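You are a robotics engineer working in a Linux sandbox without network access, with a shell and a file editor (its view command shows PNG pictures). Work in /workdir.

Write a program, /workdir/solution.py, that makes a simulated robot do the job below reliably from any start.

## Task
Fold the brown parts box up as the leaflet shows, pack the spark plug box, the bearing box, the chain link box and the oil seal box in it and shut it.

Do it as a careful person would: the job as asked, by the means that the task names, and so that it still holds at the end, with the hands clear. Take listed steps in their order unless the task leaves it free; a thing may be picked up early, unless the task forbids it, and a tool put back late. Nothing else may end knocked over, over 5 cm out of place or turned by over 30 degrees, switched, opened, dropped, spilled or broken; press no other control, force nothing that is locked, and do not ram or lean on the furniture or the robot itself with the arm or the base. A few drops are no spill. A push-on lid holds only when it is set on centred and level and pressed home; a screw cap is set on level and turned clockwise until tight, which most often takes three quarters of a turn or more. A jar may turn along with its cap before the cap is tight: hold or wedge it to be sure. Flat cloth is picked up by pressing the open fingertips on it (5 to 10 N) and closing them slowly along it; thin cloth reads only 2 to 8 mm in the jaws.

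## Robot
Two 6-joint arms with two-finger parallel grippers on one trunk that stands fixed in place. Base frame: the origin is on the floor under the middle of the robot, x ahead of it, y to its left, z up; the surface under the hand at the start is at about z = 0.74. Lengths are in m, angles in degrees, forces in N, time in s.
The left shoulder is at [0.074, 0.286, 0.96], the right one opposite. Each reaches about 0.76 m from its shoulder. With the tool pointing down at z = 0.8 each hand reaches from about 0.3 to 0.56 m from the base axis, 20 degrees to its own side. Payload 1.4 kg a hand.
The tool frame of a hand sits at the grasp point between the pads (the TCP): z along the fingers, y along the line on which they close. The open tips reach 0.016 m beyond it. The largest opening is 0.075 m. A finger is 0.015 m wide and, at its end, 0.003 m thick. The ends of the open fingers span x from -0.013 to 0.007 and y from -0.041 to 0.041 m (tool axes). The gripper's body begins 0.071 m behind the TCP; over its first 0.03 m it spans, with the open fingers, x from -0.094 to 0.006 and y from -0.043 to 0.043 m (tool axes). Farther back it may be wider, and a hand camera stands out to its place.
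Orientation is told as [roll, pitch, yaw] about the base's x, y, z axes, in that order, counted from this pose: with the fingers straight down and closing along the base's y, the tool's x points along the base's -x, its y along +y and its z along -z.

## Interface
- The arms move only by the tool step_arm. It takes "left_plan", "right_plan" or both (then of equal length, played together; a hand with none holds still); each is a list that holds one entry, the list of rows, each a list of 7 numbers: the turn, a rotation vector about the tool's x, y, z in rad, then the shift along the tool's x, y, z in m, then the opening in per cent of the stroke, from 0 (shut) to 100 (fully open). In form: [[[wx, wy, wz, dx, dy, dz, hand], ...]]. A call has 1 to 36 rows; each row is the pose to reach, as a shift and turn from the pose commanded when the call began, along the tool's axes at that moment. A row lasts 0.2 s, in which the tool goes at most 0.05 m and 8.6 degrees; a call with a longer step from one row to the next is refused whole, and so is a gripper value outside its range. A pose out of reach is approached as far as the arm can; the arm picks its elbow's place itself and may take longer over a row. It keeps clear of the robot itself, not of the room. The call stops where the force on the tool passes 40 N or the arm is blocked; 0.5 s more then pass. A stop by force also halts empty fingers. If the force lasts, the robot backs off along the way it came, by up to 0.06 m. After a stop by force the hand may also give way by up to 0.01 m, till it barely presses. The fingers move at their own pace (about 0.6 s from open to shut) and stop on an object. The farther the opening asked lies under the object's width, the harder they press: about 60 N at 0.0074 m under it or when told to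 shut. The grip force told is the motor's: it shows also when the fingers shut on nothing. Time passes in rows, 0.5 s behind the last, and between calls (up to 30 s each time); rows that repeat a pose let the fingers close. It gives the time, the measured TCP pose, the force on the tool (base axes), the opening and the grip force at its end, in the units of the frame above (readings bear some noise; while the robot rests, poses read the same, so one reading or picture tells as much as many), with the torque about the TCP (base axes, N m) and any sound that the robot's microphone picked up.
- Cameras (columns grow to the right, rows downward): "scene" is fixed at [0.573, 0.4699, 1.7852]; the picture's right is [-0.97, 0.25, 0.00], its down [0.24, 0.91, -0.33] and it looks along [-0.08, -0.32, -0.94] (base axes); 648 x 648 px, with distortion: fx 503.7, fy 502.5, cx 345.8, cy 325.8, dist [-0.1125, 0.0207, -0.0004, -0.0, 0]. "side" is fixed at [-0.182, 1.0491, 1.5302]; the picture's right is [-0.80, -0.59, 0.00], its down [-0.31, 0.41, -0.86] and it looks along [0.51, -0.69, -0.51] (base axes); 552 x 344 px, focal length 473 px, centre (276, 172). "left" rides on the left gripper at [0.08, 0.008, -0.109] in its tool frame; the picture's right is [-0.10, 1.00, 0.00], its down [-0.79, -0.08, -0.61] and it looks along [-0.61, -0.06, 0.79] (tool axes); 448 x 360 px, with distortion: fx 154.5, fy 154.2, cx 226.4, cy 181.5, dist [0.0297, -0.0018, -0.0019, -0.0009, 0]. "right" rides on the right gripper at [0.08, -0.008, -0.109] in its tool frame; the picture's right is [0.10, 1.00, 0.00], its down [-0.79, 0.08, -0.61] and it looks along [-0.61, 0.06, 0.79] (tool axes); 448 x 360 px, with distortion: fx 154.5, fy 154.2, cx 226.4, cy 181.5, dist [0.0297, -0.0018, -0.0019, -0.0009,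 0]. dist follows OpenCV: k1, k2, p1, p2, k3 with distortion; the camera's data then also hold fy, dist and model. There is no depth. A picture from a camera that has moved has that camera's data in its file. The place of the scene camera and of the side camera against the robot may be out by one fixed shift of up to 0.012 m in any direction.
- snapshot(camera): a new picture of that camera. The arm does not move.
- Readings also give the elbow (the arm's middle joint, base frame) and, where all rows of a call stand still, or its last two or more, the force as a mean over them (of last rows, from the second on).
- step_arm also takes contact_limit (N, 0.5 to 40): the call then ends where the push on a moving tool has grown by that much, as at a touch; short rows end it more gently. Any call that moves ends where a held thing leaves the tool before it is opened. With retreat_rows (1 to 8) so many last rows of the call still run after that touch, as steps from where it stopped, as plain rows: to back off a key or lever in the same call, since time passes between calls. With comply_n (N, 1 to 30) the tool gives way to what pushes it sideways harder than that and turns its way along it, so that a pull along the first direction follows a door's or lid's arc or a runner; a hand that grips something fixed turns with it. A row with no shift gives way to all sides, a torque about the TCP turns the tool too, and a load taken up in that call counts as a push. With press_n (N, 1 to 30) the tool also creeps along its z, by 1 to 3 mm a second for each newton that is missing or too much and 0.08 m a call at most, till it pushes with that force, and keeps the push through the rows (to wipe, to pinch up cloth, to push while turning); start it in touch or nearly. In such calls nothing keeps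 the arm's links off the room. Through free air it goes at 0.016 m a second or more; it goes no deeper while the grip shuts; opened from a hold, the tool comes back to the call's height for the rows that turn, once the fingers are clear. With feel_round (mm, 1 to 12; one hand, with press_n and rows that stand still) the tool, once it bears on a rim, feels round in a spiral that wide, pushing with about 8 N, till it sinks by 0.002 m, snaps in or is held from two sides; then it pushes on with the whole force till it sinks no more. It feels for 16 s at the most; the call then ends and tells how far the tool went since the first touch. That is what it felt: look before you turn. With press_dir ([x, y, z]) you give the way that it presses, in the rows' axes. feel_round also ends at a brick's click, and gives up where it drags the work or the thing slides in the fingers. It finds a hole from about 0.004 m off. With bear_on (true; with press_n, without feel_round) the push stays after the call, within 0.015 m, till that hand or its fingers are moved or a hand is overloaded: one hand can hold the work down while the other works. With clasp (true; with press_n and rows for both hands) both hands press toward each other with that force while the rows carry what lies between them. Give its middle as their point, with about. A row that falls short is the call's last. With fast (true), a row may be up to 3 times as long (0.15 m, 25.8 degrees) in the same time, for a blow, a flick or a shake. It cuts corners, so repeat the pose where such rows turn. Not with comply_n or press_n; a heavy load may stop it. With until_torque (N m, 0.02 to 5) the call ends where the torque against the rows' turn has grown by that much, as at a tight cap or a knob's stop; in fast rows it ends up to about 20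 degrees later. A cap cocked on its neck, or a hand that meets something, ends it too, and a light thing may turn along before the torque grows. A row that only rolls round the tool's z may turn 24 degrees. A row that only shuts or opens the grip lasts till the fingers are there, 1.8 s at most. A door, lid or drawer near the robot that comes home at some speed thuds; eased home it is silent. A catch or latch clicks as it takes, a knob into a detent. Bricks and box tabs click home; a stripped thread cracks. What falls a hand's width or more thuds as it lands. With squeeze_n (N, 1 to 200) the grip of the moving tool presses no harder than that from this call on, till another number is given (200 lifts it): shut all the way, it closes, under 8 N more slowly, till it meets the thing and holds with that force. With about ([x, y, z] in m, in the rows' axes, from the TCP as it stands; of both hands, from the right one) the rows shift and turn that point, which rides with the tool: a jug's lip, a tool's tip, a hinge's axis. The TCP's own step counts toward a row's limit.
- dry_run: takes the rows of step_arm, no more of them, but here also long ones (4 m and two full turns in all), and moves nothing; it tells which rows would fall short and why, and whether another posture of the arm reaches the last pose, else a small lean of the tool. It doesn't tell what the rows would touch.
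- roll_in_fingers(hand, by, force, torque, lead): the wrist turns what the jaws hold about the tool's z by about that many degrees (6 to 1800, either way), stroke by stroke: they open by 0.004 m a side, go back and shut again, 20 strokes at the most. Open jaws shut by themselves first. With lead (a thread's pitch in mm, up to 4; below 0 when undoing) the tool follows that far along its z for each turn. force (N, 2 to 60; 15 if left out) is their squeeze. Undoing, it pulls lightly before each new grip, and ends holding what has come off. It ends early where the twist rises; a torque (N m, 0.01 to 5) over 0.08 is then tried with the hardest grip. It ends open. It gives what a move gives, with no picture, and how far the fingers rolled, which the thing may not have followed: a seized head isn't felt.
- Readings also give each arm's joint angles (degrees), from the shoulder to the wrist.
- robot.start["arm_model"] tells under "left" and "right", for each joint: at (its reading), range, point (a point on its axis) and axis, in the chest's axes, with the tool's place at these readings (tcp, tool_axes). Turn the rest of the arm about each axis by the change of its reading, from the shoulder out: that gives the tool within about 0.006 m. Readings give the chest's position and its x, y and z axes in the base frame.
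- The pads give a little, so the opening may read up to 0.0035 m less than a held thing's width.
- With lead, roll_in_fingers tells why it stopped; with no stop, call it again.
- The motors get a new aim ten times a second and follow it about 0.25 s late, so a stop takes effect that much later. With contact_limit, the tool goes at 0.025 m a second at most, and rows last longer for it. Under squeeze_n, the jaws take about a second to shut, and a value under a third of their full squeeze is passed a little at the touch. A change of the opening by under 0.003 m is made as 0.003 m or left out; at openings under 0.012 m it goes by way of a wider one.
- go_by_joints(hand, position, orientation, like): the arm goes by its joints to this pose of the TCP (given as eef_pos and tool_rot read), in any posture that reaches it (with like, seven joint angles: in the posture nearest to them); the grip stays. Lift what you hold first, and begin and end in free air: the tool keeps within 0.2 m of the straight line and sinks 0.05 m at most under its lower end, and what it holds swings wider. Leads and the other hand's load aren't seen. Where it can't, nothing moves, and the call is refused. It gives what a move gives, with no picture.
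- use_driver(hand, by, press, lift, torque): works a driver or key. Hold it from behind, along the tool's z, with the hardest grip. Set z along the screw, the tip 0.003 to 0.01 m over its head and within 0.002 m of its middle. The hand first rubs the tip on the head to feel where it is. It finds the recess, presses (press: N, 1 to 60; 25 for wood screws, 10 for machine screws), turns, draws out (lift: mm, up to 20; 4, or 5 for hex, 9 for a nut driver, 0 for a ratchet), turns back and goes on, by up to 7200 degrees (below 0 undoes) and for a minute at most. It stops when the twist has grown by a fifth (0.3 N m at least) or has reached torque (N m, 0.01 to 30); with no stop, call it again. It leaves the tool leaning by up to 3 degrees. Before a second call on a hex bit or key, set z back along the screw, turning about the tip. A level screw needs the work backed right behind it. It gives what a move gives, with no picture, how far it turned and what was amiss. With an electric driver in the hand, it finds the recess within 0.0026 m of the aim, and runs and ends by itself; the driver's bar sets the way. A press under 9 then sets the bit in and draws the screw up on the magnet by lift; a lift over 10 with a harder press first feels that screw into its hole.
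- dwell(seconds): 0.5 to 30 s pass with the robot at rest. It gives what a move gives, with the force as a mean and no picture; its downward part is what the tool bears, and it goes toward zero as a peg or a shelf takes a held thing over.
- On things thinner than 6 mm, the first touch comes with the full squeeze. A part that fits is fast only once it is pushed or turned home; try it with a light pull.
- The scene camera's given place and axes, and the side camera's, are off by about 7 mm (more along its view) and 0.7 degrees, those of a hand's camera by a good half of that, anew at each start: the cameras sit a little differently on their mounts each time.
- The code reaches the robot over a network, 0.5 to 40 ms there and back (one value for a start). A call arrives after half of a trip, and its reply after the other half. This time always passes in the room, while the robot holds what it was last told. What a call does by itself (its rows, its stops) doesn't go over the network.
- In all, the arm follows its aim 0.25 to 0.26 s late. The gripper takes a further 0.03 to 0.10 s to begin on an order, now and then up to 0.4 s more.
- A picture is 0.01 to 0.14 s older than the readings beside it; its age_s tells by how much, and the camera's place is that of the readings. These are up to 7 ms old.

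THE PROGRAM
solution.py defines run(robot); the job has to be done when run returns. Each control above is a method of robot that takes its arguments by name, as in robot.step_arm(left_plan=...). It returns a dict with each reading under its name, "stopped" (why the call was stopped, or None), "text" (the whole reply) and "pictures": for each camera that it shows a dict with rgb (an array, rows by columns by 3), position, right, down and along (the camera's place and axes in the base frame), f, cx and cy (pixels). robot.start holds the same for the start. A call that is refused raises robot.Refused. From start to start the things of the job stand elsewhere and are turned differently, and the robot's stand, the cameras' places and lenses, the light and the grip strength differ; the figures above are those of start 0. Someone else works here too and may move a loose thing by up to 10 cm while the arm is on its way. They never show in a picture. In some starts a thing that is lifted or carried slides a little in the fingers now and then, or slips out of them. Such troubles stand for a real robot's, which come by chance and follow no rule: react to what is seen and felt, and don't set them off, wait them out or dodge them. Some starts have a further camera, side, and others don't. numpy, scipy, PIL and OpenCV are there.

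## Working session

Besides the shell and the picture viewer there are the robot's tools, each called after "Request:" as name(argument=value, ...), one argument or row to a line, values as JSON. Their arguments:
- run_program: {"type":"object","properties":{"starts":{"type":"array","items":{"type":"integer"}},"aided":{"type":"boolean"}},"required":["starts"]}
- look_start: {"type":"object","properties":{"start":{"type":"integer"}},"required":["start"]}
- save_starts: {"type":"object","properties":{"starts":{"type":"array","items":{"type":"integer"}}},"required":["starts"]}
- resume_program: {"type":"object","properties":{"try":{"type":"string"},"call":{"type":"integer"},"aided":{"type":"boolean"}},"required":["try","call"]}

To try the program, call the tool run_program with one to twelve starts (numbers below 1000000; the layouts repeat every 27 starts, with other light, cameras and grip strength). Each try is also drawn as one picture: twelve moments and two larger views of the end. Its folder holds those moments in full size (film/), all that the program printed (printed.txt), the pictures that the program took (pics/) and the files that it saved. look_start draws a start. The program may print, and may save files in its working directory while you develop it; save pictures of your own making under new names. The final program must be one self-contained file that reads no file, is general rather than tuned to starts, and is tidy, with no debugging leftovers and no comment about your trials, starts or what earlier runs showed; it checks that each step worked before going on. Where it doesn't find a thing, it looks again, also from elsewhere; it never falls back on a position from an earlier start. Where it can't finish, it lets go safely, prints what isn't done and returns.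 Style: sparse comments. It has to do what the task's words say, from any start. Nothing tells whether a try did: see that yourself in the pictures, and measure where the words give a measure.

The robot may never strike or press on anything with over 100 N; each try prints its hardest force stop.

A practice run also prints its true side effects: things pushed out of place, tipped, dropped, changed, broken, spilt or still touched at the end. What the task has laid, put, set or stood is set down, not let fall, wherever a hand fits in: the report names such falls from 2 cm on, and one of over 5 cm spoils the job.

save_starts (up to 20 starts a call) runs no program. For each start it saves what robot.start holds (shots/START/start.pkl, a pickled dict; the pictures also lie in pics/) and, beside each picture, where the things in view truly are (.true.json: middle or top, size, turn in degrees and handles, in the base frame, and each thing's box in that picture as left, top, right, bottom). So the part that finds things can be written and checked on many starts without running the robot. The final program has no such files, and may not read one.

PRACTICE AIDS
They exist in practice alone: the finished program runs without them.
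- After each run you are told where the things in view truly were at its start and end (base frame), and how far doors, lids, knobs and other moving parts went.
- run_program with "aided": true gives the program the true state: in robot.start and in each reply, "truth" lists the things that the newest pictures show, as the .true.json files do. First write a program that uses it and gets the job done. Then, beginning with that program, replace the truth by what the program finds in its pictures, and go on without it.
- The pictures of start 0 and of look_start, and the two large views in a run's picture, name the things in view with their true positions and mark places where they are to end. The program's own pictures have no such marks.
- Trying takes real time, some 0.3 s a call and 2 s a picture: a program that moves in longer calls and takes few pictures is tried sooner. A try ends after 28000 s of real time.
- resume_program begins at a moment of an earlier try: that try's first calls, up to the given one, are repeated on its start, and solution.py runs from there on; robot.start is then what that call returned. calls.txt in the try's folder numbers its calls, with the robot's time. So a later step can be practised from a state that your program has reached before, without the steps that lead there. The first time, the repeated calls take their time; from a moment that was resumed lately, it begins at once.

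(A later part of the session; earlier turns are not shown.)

```bash
cd /workdir && sed -n 1,520p solution.py
```

```text
"""Folds the parts box, packs the four small boxes into it and shuts it.

Lengths are in mm, angles in degrees, forces in N. The box frame has its origin on the table
under the middle of the bottom panel, x toward the right side, y toward the lid and z up.
"""
import itertools
import re
from collections import Counter
from contextlib import suppress

import cv2
import numpy as np
from scipy.optimize import least_squares, minimize
from scipy.spatial.distance import cdist
from scipy.spatial.transform import Rotation

LEFT, RIGHT = -1, 1
TABLE = 740.0
DOWN = np.diag([-1.0, 1.0, -1.0])
X, Y, Z = np.eye(3)
between = np.interp


class Failed(Exception):
    pass


def vec(*a):
    return np.array(a, float)


def norm(v):
    return np.linalg.norm(v, axis=-1)


def unit(v):
    v = np.asarray(v, float)
    return v / (norm(v)[..., None] + 1e-12)


def cross(a, b):
    return a[..., [1, 2, 0]] * b[..., [2, 0, 1]] - a[..., [2, 0, 1]] * b[..., [1, 2, 0]]


def sin(deg):
    return np.sin(np.radians(deg))


def cos(deg):
    return np.cos(np.radians(deg))


def wrap(deg, period=360):
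    return (deg + period / 2) % period - period / 2


def rot(axis, deg=1.0):
    return cv2.Rodrigues(np.asarray(axis, float) * np.radians(deg))[0]


def rotvec(R):
    return np.degrees(Rotation.from_matrix(R).as_rotvec())


def pose(R=None, p=(0, 0, 0)):
    T = np.eye(4)
    if R is not None:
        T[:3, :3] = R
    T[:3, 3] = p
    return T


def flat_pose(x, y, yaw, z=TABLE):
    return pose(rot(Z, yaw), (x, y, z))


def yaw_of(T):
    return np.degrees(np.arctan2(T[1, 0], T[0, 0]))


def place_of(T):
    return vec(*T[:2, 3], yaw_of(T))


def inv(T):
    return pose(T[:3, :3].T, -T[:3, :3].T @ T[:3, 3])


def apply(T, p):
    return np.asarray(p, float) @ T[:3, :3].T + T[:3, 3]


def turn_about(axis, point, deg):
    R = rot(axis, deg)
    return pose(R, point - R @ point)


def nudge(x):
    return pose(rot(x[:3]), x[3:6])


def blend(A, B, t):
    R = A[:3, :3] @ rot(rotvec(A[:3, :3].T @ B[:3, :3]), t)
    return pose(R, A[:3, 3] + t * (B[:3, 3] - A[:3, 3]))


def nearest_rotation(M):
    u, _, v = np.linalg.svd(np.array(M, float))
    return u @ v


def facing(fingers, camera):
    """Tool axes with the fingers along one direction and the camera's side toward the other."""
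    z = unit(fingers)
    x = unit(camera - np.dot(camera, z) * z)
    return np.array([x, cross(z, x), z]).T


THICK = 3.0
MID = THICK / 2


def mirrored(half):
    return half + [(-x, y) for x, y in half[::-1]]


def blank():
    """Per panel: parent, a point of its hinge, the way it lies from there, and its flat outline."""
    panels = {
        "bottom": (None, (0, 0), (0, 0), mirrored([(96.5, -71.6), (96.5, 71.6)])),
        "front": ("bottom", (0, -71.6), (0, -1), mirrored([(96, -122.7), (96, -71.6)])),
        "top": ("front", (0, -122.7), (0, -1), mirrored([(92, -129.4), (92, -122.7)])),
        "inner": ("top", (0, -129.4), (0, -1), mirrored([(90, -180), (92, -129.4)])),
        "back": ("bottom", (0, 71.6), (0, 1), mirrored([(96, 71.6), (96, 122.7)])),
        "lid": ("back", (0, 122.7), (0, 1), mirrored([(92.5, 122.7), (92.5, 255.1)])),
        "flap": ("lid", (0, 255.1), (0, 1), mirrored([(87, 255.1), (77, 301)])),
    }
    sided = {
        "side": ("bottom", (96.5, 0), (1, 0), [(96.5, -68.2), (148, -68.2), (148, 68.2), (96.5, 68.2)]),
        "front ear": ("side", (122, -68.2), (0, -1), [(100, -129), (135, -129), (145, -112), (145, -68.2), (100, -68.2)]),
        "back ear": ("side", (122, 68.2), (0, 1), [(100, 68.2), (146, 68.2), (146, 110), (136, 127.5), (100, 127.5)]),
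        "wing": ("lid", (92.5, 190), (1, 0), [(92.5, 127), (106, 134), (121, 152), (135, 177), (135, 234), (92.5, 250)]),
    }
    for s in (LEFT, RIGHT):
        for name, (parent, at, way, outline) in sided.items():
            panels[name, s] = ((parent, s) if parent in sided else parent, (s * at[0], at[1]),
                               (s * way[0], way[1]), [(s * x, y) for x, y in outline[::s]])
    return panels


PANELS = blank()
HINGES = [name for name in PANELS if name != "bottom"]


def hinge(name):
    _, at, way, _ = PANELS[name]
    return cross(vec(*way, 0), Z), vec(*at, MID)


def fold(angles):
    """Where each panel lies in the box frame, as a motion from its place in the flat blank."""
    T, angles = {"bottom": np.eye(4)}, {"top": angles.get("inner", 0), **angles}
    for name in HINGES:
        T[name] = T[PANELS[name][0]] @ turn_about(*hinge(name), angles.get(name, 0.0))
    return T


def on_card(angles, name, x, y, off=0.0):
    """A point of a panel, given in the flat blank, so far off its outer face."""
    return apply(fold(angles)[name], (x, y, -off))


def beyond(outline, points):
    """How far points lie outside a convex outline that runs anticlockwise."""
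    corners = np.array(outline, float)
    along = unit(np.roll(corners, -1, 0) - corners)
    normals = np.c_[along[:, 1], -along[:, 0]]
    return (points[..., :2] @ normals.T - (normals * corners).sum(1)).max(-1)


def slab_gap(spheres, T, outline, low, high):
    p = apply(inv(T), spheres[:, :3])
    off = np.maximum(low - p[:, 2], p[:, 2] - high)
    return (np.hypot(beyond(outline, p).clip(0), off.clip(0)) - spheres[:, 3]).min()


JOINTS = [0, 1, 3, 4, 5, 6]
STIFFNESS = vec(350, 350, 300, 50, 20, 15) * 1000 * np.pi / 180
FRICTION = vec(0.08, 0.27, 0.12, 0.6, 0.6, 0.6)
STROKE = 75.0
TIP = vec(2, 0, 16)


def beads(*capsules):
    return np.array([[*p, r] for a, b, r in capsules for p in np.linspace(a, b, 2 + int(norm(vec(*a) - b) / r))])


FINGER = beads(((3, 0, 10), (-4, 0, -10), 7), ((-8, 0, -16), (-14, 0, -28), 14), ((-20, 0, -38), (-32, 0, -52), 22),
               ((-5, 0, -40), (-8, 0, -60), 18))
HAND = beads(((-55, 0, -58), (-60, 0, -60), 22), ((-43, 0, -105), (-43, 0, -165), 32),
             *[((-80, y, -86), (-8, y, -86), 17) for y in (-29, 0, 29)],
             ((-15, 0, -150), (85, 0, -132), 7), ((92, 0, -124), (93, 0, -126), 21))


def camera_pose(data):
    return pose(nearest_rotation([data["right"], data["down"], data["along"]]).T, 1000 * vec(*data["position"]))


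class Arm:
    def __init__(self, start, side):
        self.side = side
        self.name = "left" if side == LEFT else "right"
        model = start["arm_model"][self.name]
        chest = 1000 * vec(*start["chest position"])
        self.at = np.array(model["at"])[JOINTS]
        self.low, self.high = np.array(model["range"])[JOINTS].T + [[4], [-4]]
        self.low[2], self.high[2] = 34, 160
        self.points = 1000 * np.array(model["point"])[JOINTS] + chest
        self.axes = unit(np.array(model["axis"])[JOINTS])
        self.tool = pose(nearest_rotation(model["tool_axes"]).T, 1000 * vec(*model["tcp"]) + chest)
        self.offset, self.shift = np.zeros(6), np.zeros(3)
        self.q = np.array(start[self.name + "_joint angles"])[JOINTS]
        self.read(start)
        self.settle()
        self.opening, self.load = self.width, 0
        self.told_mount = self.mount = inv(self.reading) @ camera_pose(start["pictures"][self.name])

    def read(self, reply):
        n = self.name
        R = Rotation.from_euler("xyz", reply[n + "_tool_rot"], degrees=True).as_matrix() @ DOWN
        self.reading = pose(R, 1000 * vec(*reply[n + "_eef_pos"]))
        self.q = np.array(reply[n + "_joint angles"])[JOINTS]
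        self.width = 1000 * reply[n + "_width"]
        self.force = vec(*reply[n + "_force"])
        self.torque = 1000 * vec(*reply[n + "_wrist_torque"])

    def settle(self, q=None):
        self.aim = self.goal = self.q if q is None else q
        self.drag, self.push = np.zeros(6), np.zeros(3)

    def chain(self, q):
        T, points, axes = np.eye(4), [], []
        for p, a, d in zip(self.points, self.axes, q - self.at):
            points.append(apply(T, p))
            axes.append(T[:3, :3] @ a)
            T = T @ turn_about(a, p, d)
        return T @ self.tool, np.array(points), np.array(axes)

    def fk(self, q):
        return self.chain(q)[0]

    def jacobian(self, q, tip=TIP):
        """The true tool pose at these motor angles, and how the tip shifts and turns with each."""
        T, points, axes = self.chain(q + self.offset)
        return pose(None, self.shift) @ T, np.radians(cross(axes, apply(T, tip) - points)).T, axes.T

    @property
    def now(self):
        return self.jacobian(self.q)[0]

    def tip(self, tip=TIP):
        return apply(self.now, tip)

    def relaxed(self, opening=None):
        return Way(self.tip(), self.now[:3, :3], opening=opening)

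    def bulk(self, q, opening=0.0):
        """Spheres (x, y, z, radius) that cover the arm."""
        T, points, axes = self.chain(q + self.offset)
        _, shoulder, elbow, wrist, knuckle, _ = points
        crook = elbow + 55 * cross(unit(wrist - elbow), axes[2])
        links = beads((shoulder, elbow, 45), (crook, wrist, 40), (wrist - 15 * axes[3], wrist + 15 * axes[3], 36),
                      (wrist, knuckle, 32), (knuckle + 22 * axes[4], knuckle - 34 * axes[4], 34))
        hand = np.vstack([FINGER + (0, opening / 2, 0, 0), FINGER - (0, opening / 2, 0, 0), HAND, (*TIP, self.load)])
        return np.vstack([np.c_[apply(T, hand[:, :3]), hand[:, 3]], links]) + [*self.shift, 0]

    def solve(self, point, R, tip=TIP, q=None):
        """Motor angles that bring the tip to the point; the tool leans off R where the joints need it."""
        q = np.clip(np.r_[self.goal[:5], 0] if q is None else q, self.low, self.high)
        for _ in range(60):
            T, Jp, Jr = self.jacobian(q, tip)
            miss = point - apply(T, tip)
            J = np.vstack([Jp, 0.15 * Jr])
            e = np.r_[miss, 0.15 * rotvec(R @ T[:3, :3].T)]
            free = np.ones(6, bool)
            for _ in range(3):
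                A = J * free
                step = np.linalg.solve(A.T @ A + 0.004 * np.eye(6), A.T @ e)
                stuck = free & (((q >= self.high) & (step > 0)) | ((q <= self.low) & (step < 0)))
                if not stuck.any():
                    break
                free &= ~stuck
            size = np.abs(step).max()
            q = np.clip(q + step * min(1, 15 / (size + 1e-9)), self.low, self.high)
            if size < 0.02:
                break
        T = self.jacobian(q)[0]
        return q, norm(point - apply(T, tip)), norm(rotvec(R @ T[:3, :3].T))

    def spring(self, q, force, tip):
        """How far the joints' aim has to lie beyond q for the tip to push with that force."""
        return np.degrees(self.jacobian(q, tip)[1].T @ force) / STIFFNESS

    def lacking(self, way, direction):
        """The further push along a direction that would bring the tip to its place."""
        give = direction @ self.jacobian(self.q, way.tip)[1] @ self.spring(self.q, direction, way.tip)
        return direction @ (way.point - self.tip(way.tip)) / give


def gap(a, b):
    return (norm(a[:, None, :3] - b[:, :3]) - a[:, 3:] - b[:, 3]).min()


class Way:
    """A place for a fingertip in the base frame, with the push it is to give there."""

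    def __init__(self, point, R, tip=TIP, opening=None, push=(0, 0, 0), speed=150):
        self.point, self.R, self.tip, self.opening = vec(*point), R, vec(*tip), opening
        self.push, self.speed = vec(*push), speed

    def moved(self, by):
        return Way(self.point + by, self.R, self.tip, self.opening)

    def backed(self, by):
        return self.moved(-by * self.R[:, 2])


class Rig:
    def __init__(self, robot):
        self.robot = robot
        self.arms = {s: Arm(robot.start, s) for s in (LEFT, RIGHT)}
        self.text, self.clicks = "", 0

    def call(self, control, **arguments):
        try:
            reply = getattr(self.robot, control)(**arguments)
        except self.robot.Refused as refusal:
            for arm in self.arms.values():
                arm.settle()
            raise Failed(f"{control} was refused: {refusal}")
        if "left_eef_pos" in reply:
            self.text = reply["text"]
            self.clicks += sum(line.count("click") for line in self.text.splitlines() if line.startswith("heard"))
            for arm in self.arms.values():
                arm.read(reply)
        return reply

    def wait(self, seconds):
        self.call("dwell", seconds=seconds)

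    def jump(self, side, q):
        arm = self.arms[side]
        T = arm.fk(q)
        self.call("go_by_joints", hand=arm.name, position=(T[:3, 3] / 1000).tolist(),
                  orientation=Rotation.from_matrix(T[:3, :3] @ DOWN).as_euler("xyz", degrees=True).tolist(),
                  like=np.insert(q, 2, 0).tolist())
        arm.settle(q)

    def plan(self, side, ways):
        """For each way, rows of (goal, drag, push, aim, opening) that lead the arm there."""
        arm = self.arms[side]
        q, drag, push, aim, opening = arm.goal, arm.drag, arm.push, arm.aim, arm.opening
        legs = []
        for way in ways:
            rows = []
            legs.append(rows)
            end, miss, _ = arm.solve(way.point, way.R, way.tip, q)
            if miss > 6:
                raise Failed(f"the {arm.name} hand can't reach {np.round(way.point)}")
            A, B = (arm.jacobian(k)[0] @ pose(None, way.tip) for k in (q, end))
            if (way.opening or 0) > opening:
                opening = min(max(opening, arm.width), way.opening)
            push0, opening0 = push, opening
            opening1 = opening if way.opening is None else way.opening
            steps = max(norm(B[:3, 3] - A[:3, 3]) / (0.2 * way.speed), norm(rotvec(A[:3, :3].T @ B[:3, :3])) / 6,
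                        norm(way.push - push) / 6, abs(opening1 - opening) / 25, 1)
            for t in np.linspace(0, 1, int(np.ceil(steps)) + 1)[1:]:
                T = blend(A, B, t)
                last, q = q, end if t == 1 else arm.solve(T[:3, 3], T[:3, :3], way.tip, q)[0]
                drag = np.clip(drag + 3 * (q - last), -FRICTION, FRICTION)
                push, opening = push0 + t * (way.push - push0), opening0 + t * (opening1 - opening0)
                before, aim = aim, np.clip(q + drag + arm.spring(q, push, way.tip), arm.low - 3, arm.high + 3)
                D = inv(arm.fk(before)) @ arm.fk(aim)
                parts = int(max(norm(D[:3, 3]) / 45, norm(rotvec(D[:3, :3])) / 8)) + 1
                rows += [(q, drag, push, before + (aim - before) * (k + 1) / parts, opening) for k in range(parts)]
        return legs

    def play(self, plans, **options):
        plans = {s: rows for s, rows in plans.items() if rows}
        length = max(map(len, plans.values()), default=0)
        queue = [{s: rows[min(i, len(rows) - 1)] for s, rows in plans.items()} for i in range(length)]
        standing = {s: (arm.goal, arm.drag, arm.push, arm.aim, arm.opening) for s, arm in self.arms.items()}
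        for _ in range(length + 3):
            if not queue:
                break
            batch, queue = queue[:36], queue[36:]
            arguments = dict(options)
            for s in batch[0]:
                arm = self.arms[s]
                back, steps = inv(arm.fk(arm.aim)), []
                for row in batch:
                    arm.goal, arm.drag, arm.push, arm.aim, arm.opening = row[s]
                    D = back @ arm.fk(arm.aim)
                    steps.append([*np.radians(rotvec(D[:3, :3])).tolist(), *(D[:3, 3] / 1000).tolist(),
                                  float(np.clip(100 * arm.opening / STROKE, 0, 100))])
                arguments[arm.name + "_plan"] = [steps]
            stopped = self.call("step_arm", **arguments)["stopped"]
            if stopped or "out of reach" in self.text:
                for s in self.arms if stopped else plans:
                    self.arms[s].settle()
                if "left the tool" not in (stopped or ""):
                    raise Failed(f"the arm stopped: {stopped or 'out of reach'}")
                if self.arms[RIGHT].load:
                    self.arms[RIGHT].load = 0
                    raise Failed("the small box has slipped out")
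                # Card that slides out of the jaws stops both arms, and they take up their ways again.
                rest = [{**standing, **row} for row in batch[int(re.search(r"row (\d+)", stopped)[1]) - 1:] + queue]
                queue = [{s: (*row[:3], (row[3] + self.arms[s].q) / 2, row[4]) for s, row in rest[0].items()}] + rest

    def move(self, ways, **options):
        plans = {s: self.plan(s, w) for s, w in ways.items()}
        if len({len(legs) for legs in plans.values()}) == 1:
            for legs in zip(*plans.values()):
                n = max(map(len, legs))
                for rows in legs:
                    rows[:] = [rows[i * len(rows) // n] for i in range(n)]
        self.play({s: sum(legs, []) for s, legs in plans.items()}, **options)

    def room(self, spheres):
        """How much room the spheres have toward the table and the robot's stand."""
        x, _, z, r = spheres.T
        return min((z - r).min() - TABLE, np.maximum(x - r - 165, z - r - 880).min())

    def route(self, side, way):
        """The shortest clear path through the joints, by way of raised and drawn-back places."""
        arm, other = self.arms[side], self.arms[-side]
        others, opening = other.bulk(other.q, other.width), max(arm.opening, way.opening or 0)
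        end, miss, _ = arm.solve(way.point, way.R, way.tip)
        if miss > 6:
            raise Failed(f"the {arm.name} hand can't reach {np.round(way.point)}")

        def room(q):
            spheres = arm.bulk(q, opening)
            return min(self.room(spheres), gap(spheres, others) - 15)

        def stops(q):
            T = arm.jacobian(q)[0]
            shifts = [-60 * T[:3, 2], 60 * Z, 130 * Z, 60 * Z - 90 * T[:3, 2], (0, -side * 90, 100), (-40, -side * 150, 140)]
            return [q] + [arm.solve(apply(T, TIP) + d, T[:3, :3], TIP, q)[0] for d in shifts]

        def length(path):
            return np.abs(np.diff(path, axis=0) * (3, 3, 2, 1, 1, 0.7)).max(1).sum()

        def shortfall(path, limit):
            worst, done, total = 0, 0, length(path)
            for a, b in zip(path, path[1:]):
                step = length([a, b])
                for t in np.linspace(0, 1, int(step / 6) + 2)[1:]:
                    wanted = min(25, first + (done + t * step) / 3, last + (total - done - t * step) / 3)
                    worst = max(worst, wanted - room(a + t * (b - a)))
                    if worst >= limit:
                        return worst
                done += step
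            return worst

        first, last = room(arm.goal) - 3, room(end) - 3
        best, least = None, np.inf
        for path in sorted(([arm.goal, a, b, end] for a in stops(arm.goal) for b in stops(end)), key=length):
            short = shortfall(path, least)
            if short < least:
                best, least = path, short
            if least == 0:
                break
        self.least = least  # build: drop
        if least > 25:
            raise Failed(f"no clear way for the {arm.name} hand")
        return best

    def travel(self, side, way, **options):
        arm, rows = self.arms[side], []
        path, aim = self.route(side, way), arm.aim
        opening = arm.opening if way.opening is None else way.opening
        for a, b in zip(path, path[1:]):
            drag = np.clip(3 * (b - a), -FRICTION, FRICTION)
            while np.abs(b - a).max() > 1e-6:
                step = b + drag - aim
                pace = norm(arm.jacobian(aim)[1] @ step) / 36, norm(arm.jacobian(aim)[2] @ step) / 7, np.abs(step).max() / 9
                aim = aim + step / max(1, *pace)
                rows.append((aim - drag, drag, np.zeros(3), aim, opening))
                if max(pace) <= 1:
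                    break
        self.play({side: rows or [(arm.goal, arm.drag, arm.push, aim, opening)]}, **options)


WARMTH, SHADE = 0, 1


def finger_points(opening, sides=(-1, 1)):
    z = np.arange(16, -72, -2.0)
    thick, rear = np.interp(-z, [-16, 0, 20, 38, 55, 71], [1.4, 3.9, 8.7, 16, 26, 26]), np.maximum(z - 19, -70)
    return np.vstack([np.c_[x + 0 * z, s * (opening / 2 + y) + 0 * z, z]
                      for s in sides for x in (8, rear, (8 + rear) / 2) for y in (0, thick)])


def corners(low, high):
    return np.array(list(itertools.product(*zip(low, high))), float)


def along_outline(outline, step):
    """Points along an anticlockwise outline, and the outward direction at each."""
    points, outward = [], []
    for a, b in zip(np.array(outline, float), np.roll(outline, -1, 0)):
        n, (dx, dy) = int(norm(b - a) / step), unit(b - a)
        points += [(*(a + (k + 0.5) / n * (b - a)), 0) for k in range(n)]
        outward += [(dy, -dx, 0)] * n
    return np.array(points), np.array(outward)


class Picture:
    """A picture with the believed pose of its camera, which may be out by slack (degrees, mm) about pivot."""
```

```bash
cd /workdir && cat dev/build.py; grep -n "build: drop" src/* solution.py; sed -n 520,1000p solution.py
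```

```text
import glob,re,sys
def build(keep=False):
    out=[]
    for f in sorted(glob.glob('/workdir/src/*.py')):
        L=[l for l in open(f) if '# build: drop' not in l or (keep and not l.startswith('from '))]
        out.append(''.join(L).strip('\n'))
    return '\n\n\n'.join(out)+'\n'
if __name__=='__main__':
    mode=sys.argv[1] if len(sys.argv)>1 else 'final'
    s=build(mode!='final')
    if mode!='final': s+=f'\n\nARGS={sys.argv[2:]!r}\n'+open('/workdir/dev/harness.py').read()
    open('/workdir/solution.py','w').write(s); compile(s,'solution.py','exec'); print(mode,len(s.splitlines()),'lines')
src/b_card.py:1:from a_geom import *  # build: drop
src/c_arm.py:1:from b_card import *  # build: drop
src/c_arm.py:290:        self.least = least  # build: drop
src/d_eye.py:1:from c_arm import *  # build: drop
src/e_table.py:1:from d_eye import *  # build: drop
src/f_bench.py:1:from e_table import *  # build: drop
src/g_place.py:1:from f_bench import *  # build: drop
src/h_fold.py:1:from g_place import *  # build: drop
src/h_fold.py:100:        self.note("ear", ("left" if s < 0 else "right",))  # build: drop
src/h_fold.py:182:            self.spoil("roll", leg)  # build: drop
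src/h_fold.py:187:        log("   rock", rock)  # build: drop
src/h_fold.py:202:        self.note("seated", ("left",))  # build: drop
src/i_shut.py:1:from h_fold import *  # build: drop
src/i_shut.py:188:        self.spoil("over")  # build: drop
src/i_shut.py:209:        self.spoil("tuck")  # build: drop
src/i_shut.py:214:        self.note("held")  # build: drop
src/i_shut.py:217:        self.note("down")  # build: drop
src/i_shut.py:238:        self.note("alone")  # build: drop
src/i_shut.py:240:        self.note("pressed")  # build: drop
src/i_shut.py:243:        self.note("home")  # build: drop
src/j_run.py:1:from i_shut import *  # build: drop
src/j_run.py:98:            self.begin(name)  # build: drop
solution.py:474:        self.least = least  # build: drop
solution.py:1426:        self.note("ear", ("left" if s < 0 else "right",))  # build: drop
solution.py:1508:            self.spoil("roll", leg)  # build: drop
solution.py:1513:        log("   rock", rock)  # build: drop
solution.py:1528:        self.note("seated", ("left",))  # build: drop
solution.py:1741:        self.spoil("over")  # build: drop
solution.py:1762:        self.spoil("tuck")  # build: drop
solution.py:1767:        self.note("held")  # build: drop
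solution.py:1770:        self.note("down")  # build: drop
solution.py:1791:        self.note("alone")  # build: drop
solution.py:1793:        self.note("pressed")  # build: drop
solution.py:1796:        self.note("home")  # build: drop
solution.py:1899:            self.begin(name)  # build: drop
    """A picture with the believed pose of its camera, which may be out by slack (degrees, mm) about pivot."""

    def __init__(self, data, T, slack, pivot=None):
        self.data, self.slack, self.pivot = data, slack, T[:3, 3] if pivot is None else pivot
        self.T, self.believed, self.change, self.cast = T, T, np.zeros(6), 0
        self.contents, self.showing = [], 0
        self.focal, self.centre = vec(data["f"], data.get("fy", data["f"])), vec(data["cx"], data["cy"])
        self.dist = data.get("dist", np.zeros(5))
        self.rgb = cv2.GaussianBlur(data["rgb"].astype("f4"), (0, 0), 0.7)
        total = self.rgb.sum(-1) + 30
        self.warmth = (self.rgb[..., 0] - self.rgb[..., 2]) / total / 0.03
        self.tones = np.dstack([self.warmth, total / cv2.GaussianBlur(total, (0, 0), 6) / 0.12])
        self.robot = np.full(total.shape, 1e6, "f4")
        self.robot[:3] = self.robot[-3:] = self.robot[:, :3] = self.robot[:, -3:] = 0

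    def project(self, points, T=None):
        c = apply(inv(self.T if T is None else T), points)
        x, y = np.moveaxis(c[..., :2] / np.maximum(c[..., 2:], 1), -1, 0)
        k1, k2, p1, p2, k3 = self.dist
        r = np.minimum(x * x + y * y, 4)
        s = 1 + r * (k1 + r * (k2 + r * k3))
        return self.centre + self.focal * np.stack([x * s + 2 * p1 * x * y + p2 * (r + 2 * x * x),
                                                    y * s + p1 * (r + 2 * y * y) + 2 * p2 * x * y], -1)

    def rays(self, pixels):
        lens = np.array([[self.focal[0], 0, self.centre[0]], [0, self.focal[1], self.centre[1]], [0, 0, 1]])
        flat = cv2.undistortPoints(np.asarray(pixels, float).reshape(-1, 1, 2), lens, vec(*self.dist))[:, 0]
        return unit(np.c_[flat, np.ones(len(flat))]) @ self.T[:3, :3].T

    def on_plane(self, pixels, z):
        rays = self.rays(pixels)
        return self.T[:3, 3] + rays * (z - self.T[2, 3]) / np.minimum(rays[:, 2:], -1e-3)

    def correct(self, change):
        self.change = change
        self.T = pose(None, self.pivot) @ nudge(change) @ pose(None, -self.pivot) @ self.believed

    def shift_by(self, D):
        D = D @ self.T @ inv(self.believed)
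        self.correct(np.r_[rotvec(D[:3, :3]), apply(D, self.pivot) - self.pivot])

    def at(self, image, pixels):
        u, v = np.moveaxis(np.clip(pixels + 0.5, 0, np.array(image.shape[1::-1]) - 1).astype(int), -1, 0)
        return image[v, u]

    def hide_spheres(self, spheres):
        height, width = self.robot.shape
        grid = np.dstack(np.meshgrid(np.arange(1.5, width, 4), np.arange(1.5, height, 4)))
        centres, radii = spheres[:, :3] - self.T[:3, 3], spheres[:, 3] + 8
        far = self.rays(grid) @ centres.T
        far = np.where((far > 0) & (norm(centres) ** 2 - far ** 2 < radii ** 2), far - radii - 20, 1e6).min(1)
        self.robot = np.minimum(self.robot, cv2.resize(far.astype("f4").reshape(grid.shape[:2]), (width, height), interpolation=cv2.INTER_NEAREST))

    def hide_hull(self, points):
        hull = cv2.convexHull(self.project(points).clip(-2000, 2000).astype("i4"))
        cv2.fillConvexPoly(self.robot, hull, 0)
        cv2.polylines(self.robot, [hull], True, 0, 7)

    def normals(self, points, outward, along):
        pixels = self.project(points)
        normal = unit(self.project(points + along) - pixels)[:, ::-1] * (1, -1)
        return pixels, normal * np.sign(((self.project(points + outward) - pixels) * normal).sum(1))[:, None]

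    def steps(self, pixels, normal, reach):
        """How each tone falls across an edge, for every half pixel that the edge may lie off its place."""
        offsets = np.arange(-reach - 1, reach + 1.1, 0.5)
        grid = (pixels[:, None] + offsets[:, None] * normal[:, None]).astype("f4")
        side = 1.5 * (normal[:, None, ::-1] * (1, -1)).astype("f4")
        tones = sum(cv2.remap(self.tones, grid + k * side, None, cv2.INTER_LINEAR, borderMode=cv2.BORDER_REPLICATE)
                    for k in (-1, 0, 1)) / 3
        return offsets[2:-2], (tones[:, :-4] - tones[:, 4:]) * (self.at(self.robot, grid[:, 2:-2]) > 0)[..., None]

    def search(self, tone, points, outward, along, middle, span, turn):
        """Where on the table an outline with a higher tone inside fits best, and how well, from 0 to 1."""
        x, y, yaw = middle
        for step, twist in ((12, 6), (4, 2), (1.5, 0.7)):
            blur = max(1, 0.55 * step * self.focal[0] / norm(self.T[:3, 3] - (x, y, TABLE)))
            fall = -2 * np.dstack(np.gradient(cv2.GaussianBlur(tone, (0, 0), 1))[::-1])
            fall *= ((self.robot > 1e5) / (norm(fall) + 1))[..., None]
            fall = cv2.GaussianBlur(fall, (0, 0), blur)
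            ticks = [np.arange(-(s // step), s // step + 1) * step for s in np.broadcast_to(span, 2)]
            grid = np.array([(x + dx, y + dy, TABLE) for dx in ticks[0] for dy in ticks[1]])
            found = []
            for a in yaw + np.arange(-(turn // twist), turn // twist + 1) * twist:
                p, *directions = np.array([points, outward, along]) @ rot(Z, a).T
                normal = self.normals(p + (x, y, TABLE), *directions)[1]
                score = (self.at(fall, self.project(grid[:, None] + p)) * normal).sum(-1).mean(-1)
                found.append((score.max(), *grid[score.argmax(), :2], a))
            (fit, x, y, yaw), span, turn = max(found), 1.2 * step, 1.2 * twist
        return flat_pose(x, y, yaw), fit


RIM_STEP = 7
RIMS = [along_outline(PANELS[name][3], RIM_STEP) for name in PANELS]
RIM_PANEL = np.concatenate([[i] * len(points) for i, (points, _) in enumerate(RIMS)])
RIM, RIM_OUT = np.vstack([points for points, _ in RIMS]) + MID * Z, np.vstack([out for _, out in RIMS])
BORDERS = np.array([np.resize(np.c_[out[:, :2], -(points * out).sum(1)][np.unique(out, True, axis=0)[1]], (6, 3))
                    for points, out in (along_outline(PANELS[name][3], 3) for name in PANELS)])


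def frames_of(B, angles):
    return B @ np.array(list(fold(angles).values()))


def carry(frames, panel, points):
    return np.einsum("nij,nj->ni", frames[panel, :3, :3], points) + frames[panel, :3, 3]


def first_hit(frames, eye, targets):
    """The panel that each ray from the eye meets first, and how far off."""
    origin = np.einsum("kj,kji->ki", eye - frames[:, :3, 3], frames[:, :3, :3])
    rays = unit(targets - eye) @ frames[:, :3, :3]
    far = (MID - origin[:, 2:]) / (rays[..., 2] + 1e-9)
    hits = origin[:, None, :2] + far[..., None] * rays[..., :2]
    inside = (hits @ BORDERS[..., :2].transpose(0, 2, 1) + BORDERS[:, None, :, 2] < 0).all(-1)
    far = np.where(inside & (far > 0), far, np.inf)
    return far.argmin(0), far.min(0)


def best_peak(offsets, steps):
    """For each row of steps, where its best peak lies and how clear it is, from 0 to 1."""
    steps = steps.clip(0)
    peak = np.pad((steps[:, 1:-1] >= steps[:, :-2]) & (steps[:, 1:-1] > steps[:, 2:]), ((0, 0), (1, 1)))
    clear = peak * steps / (1 + steps) * np.exp(-0.3 * (offsets / offsets[-1]) ** 2)
    i, k = np.arange(len(steps)), clear.argmax(1).clip(1, len(offsets) - 2)
    bend = np.maximum(2 * steps[i, k] - steps[i, k - 1] - steps[i, k + 1], 1e-6)
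    return offsets[k] + (0.25 * (steps[i, k + 1] - steps[i, k - 1]) / bend).clip(-0.5, 0.5), clear[i, k]


class Edges:
    """The edges of the card that a picture should show, each with the step in tone expected across it."""

    def __init__(self, picture, frames, masked=True):
        self.picture, eye = picture, picture.T[:3, 3]
        points = carry(frames, RIM_PANEL, RIM)
        keep = picture.at(picture.robot, picture.project(points)) > (norm(points - eye) if masked else -1e3)
        panel, points = RIM_PANEL[keep], points[keep]
        R, view, depth = frames[panel, :3, :3], unit(points - eye), norm(points - eye)
        out = np.einsum("nij,nj->ni", R, RIM_OUT[keep])
        along = cross(out, R[..., 2])
        aside = cross(along, view)
        slant = norm(aside)
        aside = unit(aside) * np.sign((aside * out).sum(1))[:, None]
        behind, far = first_hit(frames, eye, points + 5 * aside)
        faces = frames[:, :3, 2] * np.sign(((eye - frames[:, :3, 3]) * frames[:, :3, 2]).sum(1))[:, None]
        own, other, self.free = faces[panel], faces[behind], np.isinf(far)
        crease = ~self.free & (np.abs(far - depth) < 9)
        beside = eye + unit(points + 5 * aside - eye) * far.clip(0, 1e4)[:, None]
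        level = ((own * other).sum(1) > 0.93) & (np.abs(((beside - points) * own).sum(1)) < 5)
        points += MID * (self.free[:, None] * own * np.sign((own * aside).sum(1))[:, None] + crease[:, None] * (own + other))
        keep = (first_hit(frames, eye, points)[1] > depth - 5) & (far > depth - 9) & ~level & (slant > 0.3)
        brighter = own[:, 2] - other[:, 2]
        self.sign = (np.sign(brighter) * (np.abs(brighter) > 0.4))[keep]
        self.panel, self.free, self.out, self.along = panel[keep], self.free[keep], aside[keep], along[keep]
        self.points = points[keep]
        self.local = np.einsum("nj,nji->ni", self.points - frames[self.panel, :3, 3], R[keep])

    def find(self, reach):
        """Looks for each edge across its place; gives how clearly it shows, from 0 to 1."""
        if not len(self.points):
            self.target = self.normal = np.zeros((0, 2))
            self.clear = np.zeros(0)
            return self.clear
        pixels, self.normal = self.picture.normals(self.points, self.out, self.along)
        offsets, steps = self.picture.steps(pixels, self.normal, reach)
        sign = self.sign[:, None]
        shade = np.where(sign, sign * steps[..., SHADE], 0.7 * np.abs(steps[..., SHADE]))
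        off, self.clear = best_peak(offsets, np.where(self.free[:, None], steps[..., WARMTH], shade))
        self.target = pixels + off[:, None] * self.normal
        return self.clear

    def misses(self, frames):
        pixels = self.picture.project(carry(frames, self.panel, self.local))
        return ((pixels - self.target) * self.normal).sum(1)

    def merit(self):
        """How well the picture bears the edges out; those that lie on one another there count once."""
        sights = self.points - self.picture.T[:3, 3]
        overlap = (1 - cdist(unit(sights), unit(sights)) * norm(sights) / RIM_STEP).clip(0)
        return ((self.find(2) - 0.35) / overlap.sum(0)).sum()


def align(pictures, B, angles, slack=(0.001, 0.001), loose=None, reaches=(6, 3, 2)):
    """Fits the box's place, the loose hinges and the cameras' poses to the edges in the pictures."""
    loose = loose or {}
    scales = np.r_[slack[1], slack[1], slack[0], list(loose.values()), np.repeat([p.slack for p in pictures], 3)]

    def state(u):
        x = u * scales
        for picture, change in zip(pictures, x[3 + len(loose):].reshape(-1, 6)):
            picture.correct(change)
        return flat_pose(*place_of(B) + x[:3]), {**angles, **{name: angles[name] + d for name, d in zip(loose, x[3:])}}

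    def misses(u):
        frames = frames_of(*state(u))
        return np.concatenate([e.misses(frames) for e in edges])

    u = np.concatenate([np.zeros(3 + len(loose)), *[picture.change for picture in pictures]]) / scales
    for reach in reaches:
        frames = frames_of(*state(u))
        edges = [Edges(picture, frames) for picture in pictures]
        trust = (np.concatenate([e.find(reach) for e in edges]) - 0.25).clip(0)
        miss = misses(u)
        J = np.array([misses(u + 0.01 * d) - miss for d in np.eye(len(u))]).T / 0.01
        step = np.zeros(len(u))
        for width in np.geomspace(reach, max(0.7, reach / 4), 6):
            weight = 0.5 * trust / (1 + ((miss + J @ step) / width) ** 2) ** 2
            step = -np.linalg.solve(J.T * weight @ J + np.eye(len(u)), J.T * weight @ miss + u)
        u += step
    return state(u)


def finger_edges(opening):
    """Points on the fingers' outline as the hand's camera sees it, with the outward and the running direction."""
    outer = [(8.4, 1.35, 14), (8.5, 2.65, 8), (8.6, 3.9, 0), (8.7, 4.95, -6), (8.8, 5.85, -12), (8.9, 8.65, -20),
             (9, 12.35, -29), (9.1, 15.95, -38)]
    inner = [(-6.1, 0, 13), (-11.4, 0, 7), (-16.6, 0, 1), (-20.6, 0, -5), (-24.4, 0, -11), (-28.3, 0, -17), (-32.2, 0, -23)]
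    rows = [((6, y, 17), Z, Y) for y in (0.9, 1.3)]
    for line, outward in ((outer, Y), (inner * int(opening > 40), -Y)):
        for a, b in zip(np.array(line), line[1:]):
            rows += [(a + t * (b - a), outward, unit(b - a)) for t in (0, 0.33, 0.66)]
    rows = np.array(rows) + [Y * opening / 2, 0 * Y, 0 * Y]
    return np.vstack([rows, rows * (1, -1, 1)]).transpose(1, 0, 2)


def fit_mount(told, shots):
    """The camera's pose in the tool frame, from the fingers in its pictures; shots holds (data, opening)."""
    pictures = [(Picture(data, told, None), *finger_edges(opening)) for data, opening in shots]
    x = np.zeros(6)
    for reach in (10, 6, 3, 2):
        found = []
        for picture, points, outward, along in pictures:
            picture.T = told @ nudge(x)
            pixels, normal = picture.normals(points, outward, along)
            offsets, steps = picture.steps(pixels, normal, reach)
            off, clear = best_peak(offsets, -steps[..., SHADE])
            found.append((picture, points, pixels + off[:, None] * normal, normal * (clear > 0.55)[:, None]))

        def misses(x):
            return np.concatenate([((picture.project(points, told @ nudge(x)) - target) * normal).sum(1)
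                                   for picture, points, target, normal in found] + [x * (3, 3, 3, 0.08, 0.08, 0.08)])

        x = least_squares(misses, x, loss="soft_l1", f_scale=0.4).x
    return told @ nudge(x)


BOARD, BOARD_THICK = (180, 240), 9
LEAFLET, LEAFLET_LEAN = (305, 428), 30
ITEMS = {"bearing box": (46, 46, 18), "spark plug box": (23, 88, 22),
         "chain link box": (36, 60, 18), "oil seal box": (50, 54, 17)}
HUES = {"bearing box": (-0.33, 0.4), "spark plug box": (0.18, -0.9), "chain link box": (0.88, -0.13),
        "oil seal box": (-0.42, -0.36), "rag": (0.72, -0.5), "card": (0.19, -0.31), "dim card": (0.33, -0.52),
        "dark card": (0.48, -0.8), "grey": (0, -0.03)}
PALEST = {"bearing box": 0.5, "oil seal box": 0.6, "chain link box": 0.65}


def rectangle(a, b):
    return [(-a / 2, -b / 2), (a / 2, -b / 2), (a / 2, b / 2), (-a / 2, b / 2)]


def find_card(picture, B, angles, span, turn):
    """Searches round B for the card's outline against the table."""
    edges = Edges(picture, frames_of(B, angles), masked=False)
    pick = np.flatnonzero(edges.free)
    pick = pick[::max(1, len(pick) // 70)]
    local = apply(inv(B), edges.points[pick]), edges.out[pick] @ B[:3, :3], edges.along[pick] @ B[:3, :3]
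    return picture.search(picture.warmth, *local, place_of(B), span, turn)


def find_board(picture):
    points, outward = along_outline(rectangle(*BOARD), 15)
    return picture.search(picture.warmth, points + 7 * Z, outward, cross(outward, Z), (450, -230, 0), (200, 240), 90)


def find_leaflet(picture):
    """Leaves the top edge out, which a cupboard may hide."""
    points, outward = along_outline(rectangle(*LEAFLET), 20)
    points, outward = points[points[:, 0] < 100], outward[points[:, 0] < 100]
    paper, R = cv2.morphologyEx(np.log(picture.rgb[..., 1] + 10) / 0.2, cv2.MORPH_CLOSE, np.ones((5, 5))), rot(Y, LEAFLET_LEAN - 90)
    return picture.search(paper, (points + (LEAFLET[0] / 2, 0, 0)) @ R.T, outward @ R.T, cross(outward, Z) @ R.T,
                          (650, 560, 0), (190, 230), 42)


def find_table_edge(picture):
    """The farthest line across the whole view at which the table may end toward the robot."""
    xs = np.arange(160, 350, 3.0)
    grid = np.dstack([*np.meshgrid(xs, np.arange(-350, 650, 10.0)), np.full((100, len(xs)), TABLE)])
    pixels = picture.project(grid)
    tones = picture.at(picture.tones, pixels)
    steps = cv2.dilate(norm(tones[:, 3:] - tones[:, :-3]), np.ones((1, 3)))
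    strength = np.ma.median(np.ma.masked_where(picture.at(picture.robot, pixels)[:, 3:] < 1e5, steps), 0).filled(0)
    return xs[3:][strength >= min(1.2, 0.7 * strength.max())].max() - 8


def hues(picture):
    logs = np.log(picture.rgb + 10)
    return logs[..., [0, 2]] - logs[..., 1:2]


def colour_cast(picture, B):
    """How far the flat blank's hue in a picture lies off that of card."""
    pixels = picture.project(apply(B, [(x, y, THICK) for x in range(-80, 81, 10) for y in range(-160, 240, 10)]))
    return np.median(picture.at(hues(picture), pixels[picture.at(picture.robot, pixels) > 1e5]), 0) - HUES["card"]


def likeness(picture, name):
    """For each pixel, from -1 to 1, how much more it has a thing's colour than any other."""
    hue = hues(picture) - picture.cast
    colours = {key: vec(*colour) for key, colour in HUES.items()}
    own = colours.pop(name)
    nearest = own * (hue @ own / (own @ own)).clip(PALEST.get(name, 1), 1.5)[..., None]
    other = np.min([norm(hue - colour) for colour in colours.values()], 0)
    return ((other - norm(hue - nearest)) / 0.12).clip(-0.7, 1) * (picture.robot > 1e5)


def patches(like):
    """The outlines of the patches of a colour, the largest first."""
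    mask = cv2.morphologyEx((cv2.GaussianBlur(like, (0, 0), 1.2) > 0.25).astype("u1"), cv2.MORPH_CLOSE, np.ones((3, 3)))
    contours = cv2.findContours(mask, cv2.RETR_EXTERNAL, cv2.CHAIN_APPROX_NONE)[0]
    return [c[:, 0] for c in sorted(contours, key=cv2.contourArea, reverse=True)[:8]]


def find_rag(picture):
    """A sphere round the rag, if there is one."""
    redness = (hues(picture) - picture.cast)[..., 0] * (picture.robot > 1e5)
    for patch in patches(redness - 0.27)[:1]:
        (x, y), radius = cv2.minEnclosingCircle(picture.on_plane(patch, TABLE + 20)[:, :2].astype("f4"))
        if 60 < radius < 220:
            return vec(x, y, TABLE, 0.9 * radius)
    return vec(0, 0, 0, 0)


def find_item(picture, name, floor, near=None):
    """The pose and the extents (short, long, high) of a small box that lies on whatever has the height floor(x, y)."""
    like, (a, b, c), found = likeness(picture, name), ITEMS[name], []
    for patch in patches(like):
        middle = (patch.min(0) + patch.max(0)) // 2
        x, y, z = picture.on_plane(middle, TABLE + 20)[0]
        scale = picture.focal[0] / norm(picture.T[:3, 3] - (x, y, z))
        area = cv2.contourArea(cv2.convexHull(patch)) / scale ** 2
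        if not (0.25 * a * c < area < 8 * a * b and 150 < x < 850 and abs(y) < 650) or (near is not None and norm(near[:2] - (x, y)) > 130):
            continue
        low = (middle - 1.3 * b * scale).astype(int).clip(0)
        window = like[low[1]:middle[1] + int(1.3 * b * scale), low[0]:middle[0] + int(1.3 * b * scale)]
        for size, likely in (((a, b, c), 1), ((c, b, a), 0.7), ((c, a, b), 0.6))[:3 if scale > 0.55 else 1]:
            shape = corners((-size[0] / 2, -size[1] / 2, 0), (size[0] / 2, size[1] / 2, size[2]))

            def cover(u):
                hull = cv2.convexHull((16 * (picture.project(apply(flat_pose(*u, floor(x, y)), shape)) - low)).astype("i4"))
                return cv2.fillConvexPoly(np.zeros(window.shape, "u1"), hull, 255, cv2.LINE_AA, 4)

            def misfit(u):
                return -(cover(u) * window).sum() / 255

            start = min((vec(x, y, yaw) for yaw in range(0, 180, 15)), key=misfit)
            for step in (8, 3):
                simplex = start + np.vstack([np.zeros(3), np.diag([step, step, 2 * step])])
                start = minimize(misfit, start, method="Nelder-Mead", options={"initial_simplex": simplex, "xatol": 0.4, "fatol": 9}).x
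            inside = cover(start)
            ring = cv2.dilate(inside, np.ones((3, 3)), iterations=max(2, int(8 * scale))) - inside
            contrast = np.average(window.clip(0), weights=inside + 1e-9) - np.average(window.clip(0), weights=ring + 1e-9)
            if contrast > 0.35:
                found.append((likely * misfit(start) / scale ** 2, flat_pose(*start, floor(x, y)), vec(*size)))
    return min(found, key=lambda f: f[0])[1:] if found else None


BOTH = (LEFT, RIGHT)
AHEAD = rot(Z, -90)
SWING = {"side": (0, 120), "front ear": (-50, 130), "back ear": (-50, 130), "front": (0, 96),
         "inner": (-4, 95), "back": (0, 96), "lid": (-10, 96), "wing": (-6, 130), "flap": (-6, 110)}
VIEWS = [(30, 20, 120, 10, 10, 0), (0, 20, 110, 30, 10, 80), (20, 40, 100, 40, 25, 0), (40, 70, 80, 5, 30, 0),
         (10, 110, 80, 25, 20, 30), (0, -10, 80, 8, 0, 70), (30, 0, 80, 30, 10, -25), (40, 215, 70, 45, 22, 0)]


def hand(side, out=0, back=0, turn=0):
    """Fingers down, the hand leaning out to its own side and back toward the robot, its camera turned outward."""
    return facing((-side * np.tan(np.radians(out)), np.tan(np.radians(back)), -1), rot(Z, side * turn) @ -Y)


def outside(*distances):
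    d = np.stack(np.broadcast_arrays(*distances), -1)
    return norm(d.clip(0)) + d.max(-1).clip(None, 0)


def block_gap(T, size, points):
    x, y, z = np.moveaxis(apply(inv(T), points), -1, 0)
    return outside(np.abs(x) - size[0] / 2, np.abs(y) - size[1] / 2, np.where(z > size[2], z - size[2], -99))


def apart(A, B):
    """How far the box's walls lie apart in two of its poses."""
    return norm(A[:2, 3] - B[:2, 3]) + 2 * abs(wrap(yaw_of(A) - yaw_of(B)))


def belied(picture, B, angles):
    """How many of the packed things show where the card would cover them, or the other way round."""
    eye, count, unexplained = picture.T[:3, 3], 0, picture.showing - 1
    for top, like in picture.contents:
        points = apply(B, top)
        covered = first_hit(frames_of(B, angles), eye, points)[1] < norm(points - eye)
        count += (np.where(covered, 1, -1) * picture.at(like, picture.project(points)) > 0.25).all()
        unexplained -= not covered.all()
    return count + max(0, unexplained)


def merits(pictures, B, angles):
    return vec(*[Edges(picture, frames_of(B, angles)).merit() - 25 * belied(picture, B, angles) for picture in pictures])


def scan(pictures, B, angles, name, tied=0):
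    """The angles with one hinge as the pictures bear it out best; the back wall may be tied to turn against it."""
    def turned(a):
        return {**angles, "back": np.clip(angles["back"] - tied * (a - angles[name]), -3, 96), name: a}

    def best(trials):
        return max(trials, key=lambda a: merits(pictures, B, turned(a)).sum() - min(1.5, abs(a - angles[name]) / 12))

    coarse = best([angles[name], *range(*SWING[name if name in SWING else name[0]], 5)])
    return turned(best(coarse + np.arange(-3, 4, 1.5)))


def fit_box(pictures, B, angles, unsure, loose):
    """The box's pose and angles from a rough pose; the unsure hinges are searched all through their swing."""
    for picture in pictures:
        picture.correct(np.zeros(6))
    B, _ = align(pictures[:1], B, angles, (2, 5), reaches=(5, 3, 2))
    for picture in pictures[1:]:
        align([picture], B, angles, reaches=(6, 3))
        near, change = merits([picture], B, angles), picture.change
        picture.correct(np.zeros(6))
        align([picture], B, angles, reaches=(20, 12, 6, 3))
        if merits([picture], B, angles) < near:
            picture.correct(change)
    B, angles = align(pictures, B, angles, (1, 2), dict.fromkeys(loose, 2), (4, 2))
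    for name in unsure * min(2, len(unsure)):
        angles = scan(pictures, B, angles, name)
        if name == "lid":
            angles = scan(pictures, B, angles, name, tied=0.72)
    B, angles = align(pictures, B, angles, (1, 2), dict.fromkeys(unsure, 1.5), (3, 2))
    return merits(pictures, B, angles).clip(0).sum(), B, angles


class Bench(Rig):
    """What is known of the table: the box's pose B and its hinges' angles, and the things round it."""

    def __init__(self, robot):
        super().__init__(robot)
        self.angles = {name: 0.0 for name in HINGES if name != "top"}
        self.fixed, self.laid, self.packed = set(), set(), {}
        data = robot.start["pictures"]["scene"]
        self.scene, self.casts = camera_pose(data), {}
        picture = self.picture(data=data)
        self.find_blank(picture)
        self.survey(picture)

    def find_blank(self, picture):
        self.B, _ = find_card(picture, flat_pose(450, 150, 0), self.angles, (200, 280), 180)

    def way(self, point, R, tip=TIP, opening=None, push=(0, 0, 0), speed=150):
        """A way given in the box frame."""
        turn = self.B[:3, :3]
        return Way(apply(self.B, point), turn @ R, tip, opening, turn @ vec(*push), speed)

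    def go(self, side, *ways, **options):
        self.move({side: ways}, **options)

    def here(self, side, tip=TIP):
        return apply(inv(self.B), self.arms[side].tip(tip))

    def park(self, *sides, farther=0):
        for s in sides:
            way = Way((240 - farther / 3, -s * (350 + farther), 950), AHEAD @ hand(s, 0, 0, 20))
            if norm(self.arms[s].tip() - way.point) > 25:
                self.travel(s, way)

    def picture(self, side=None, data=None):
        """A picture from one hand's camera or else the scene camera, with the robot masked."""
        own = self.arms.get(side)
        camera = own.name if own else "scene"
        data = data or self.call("snapshot", camera=camera)["pictures"][camera]
        picture = Picture(data, own.now @ own.mount, (1.5, 3), own.tip()) if own else Picture(data, self.scene, (0.02, 0.5))grep: src/__pycache__: Is a directory
```

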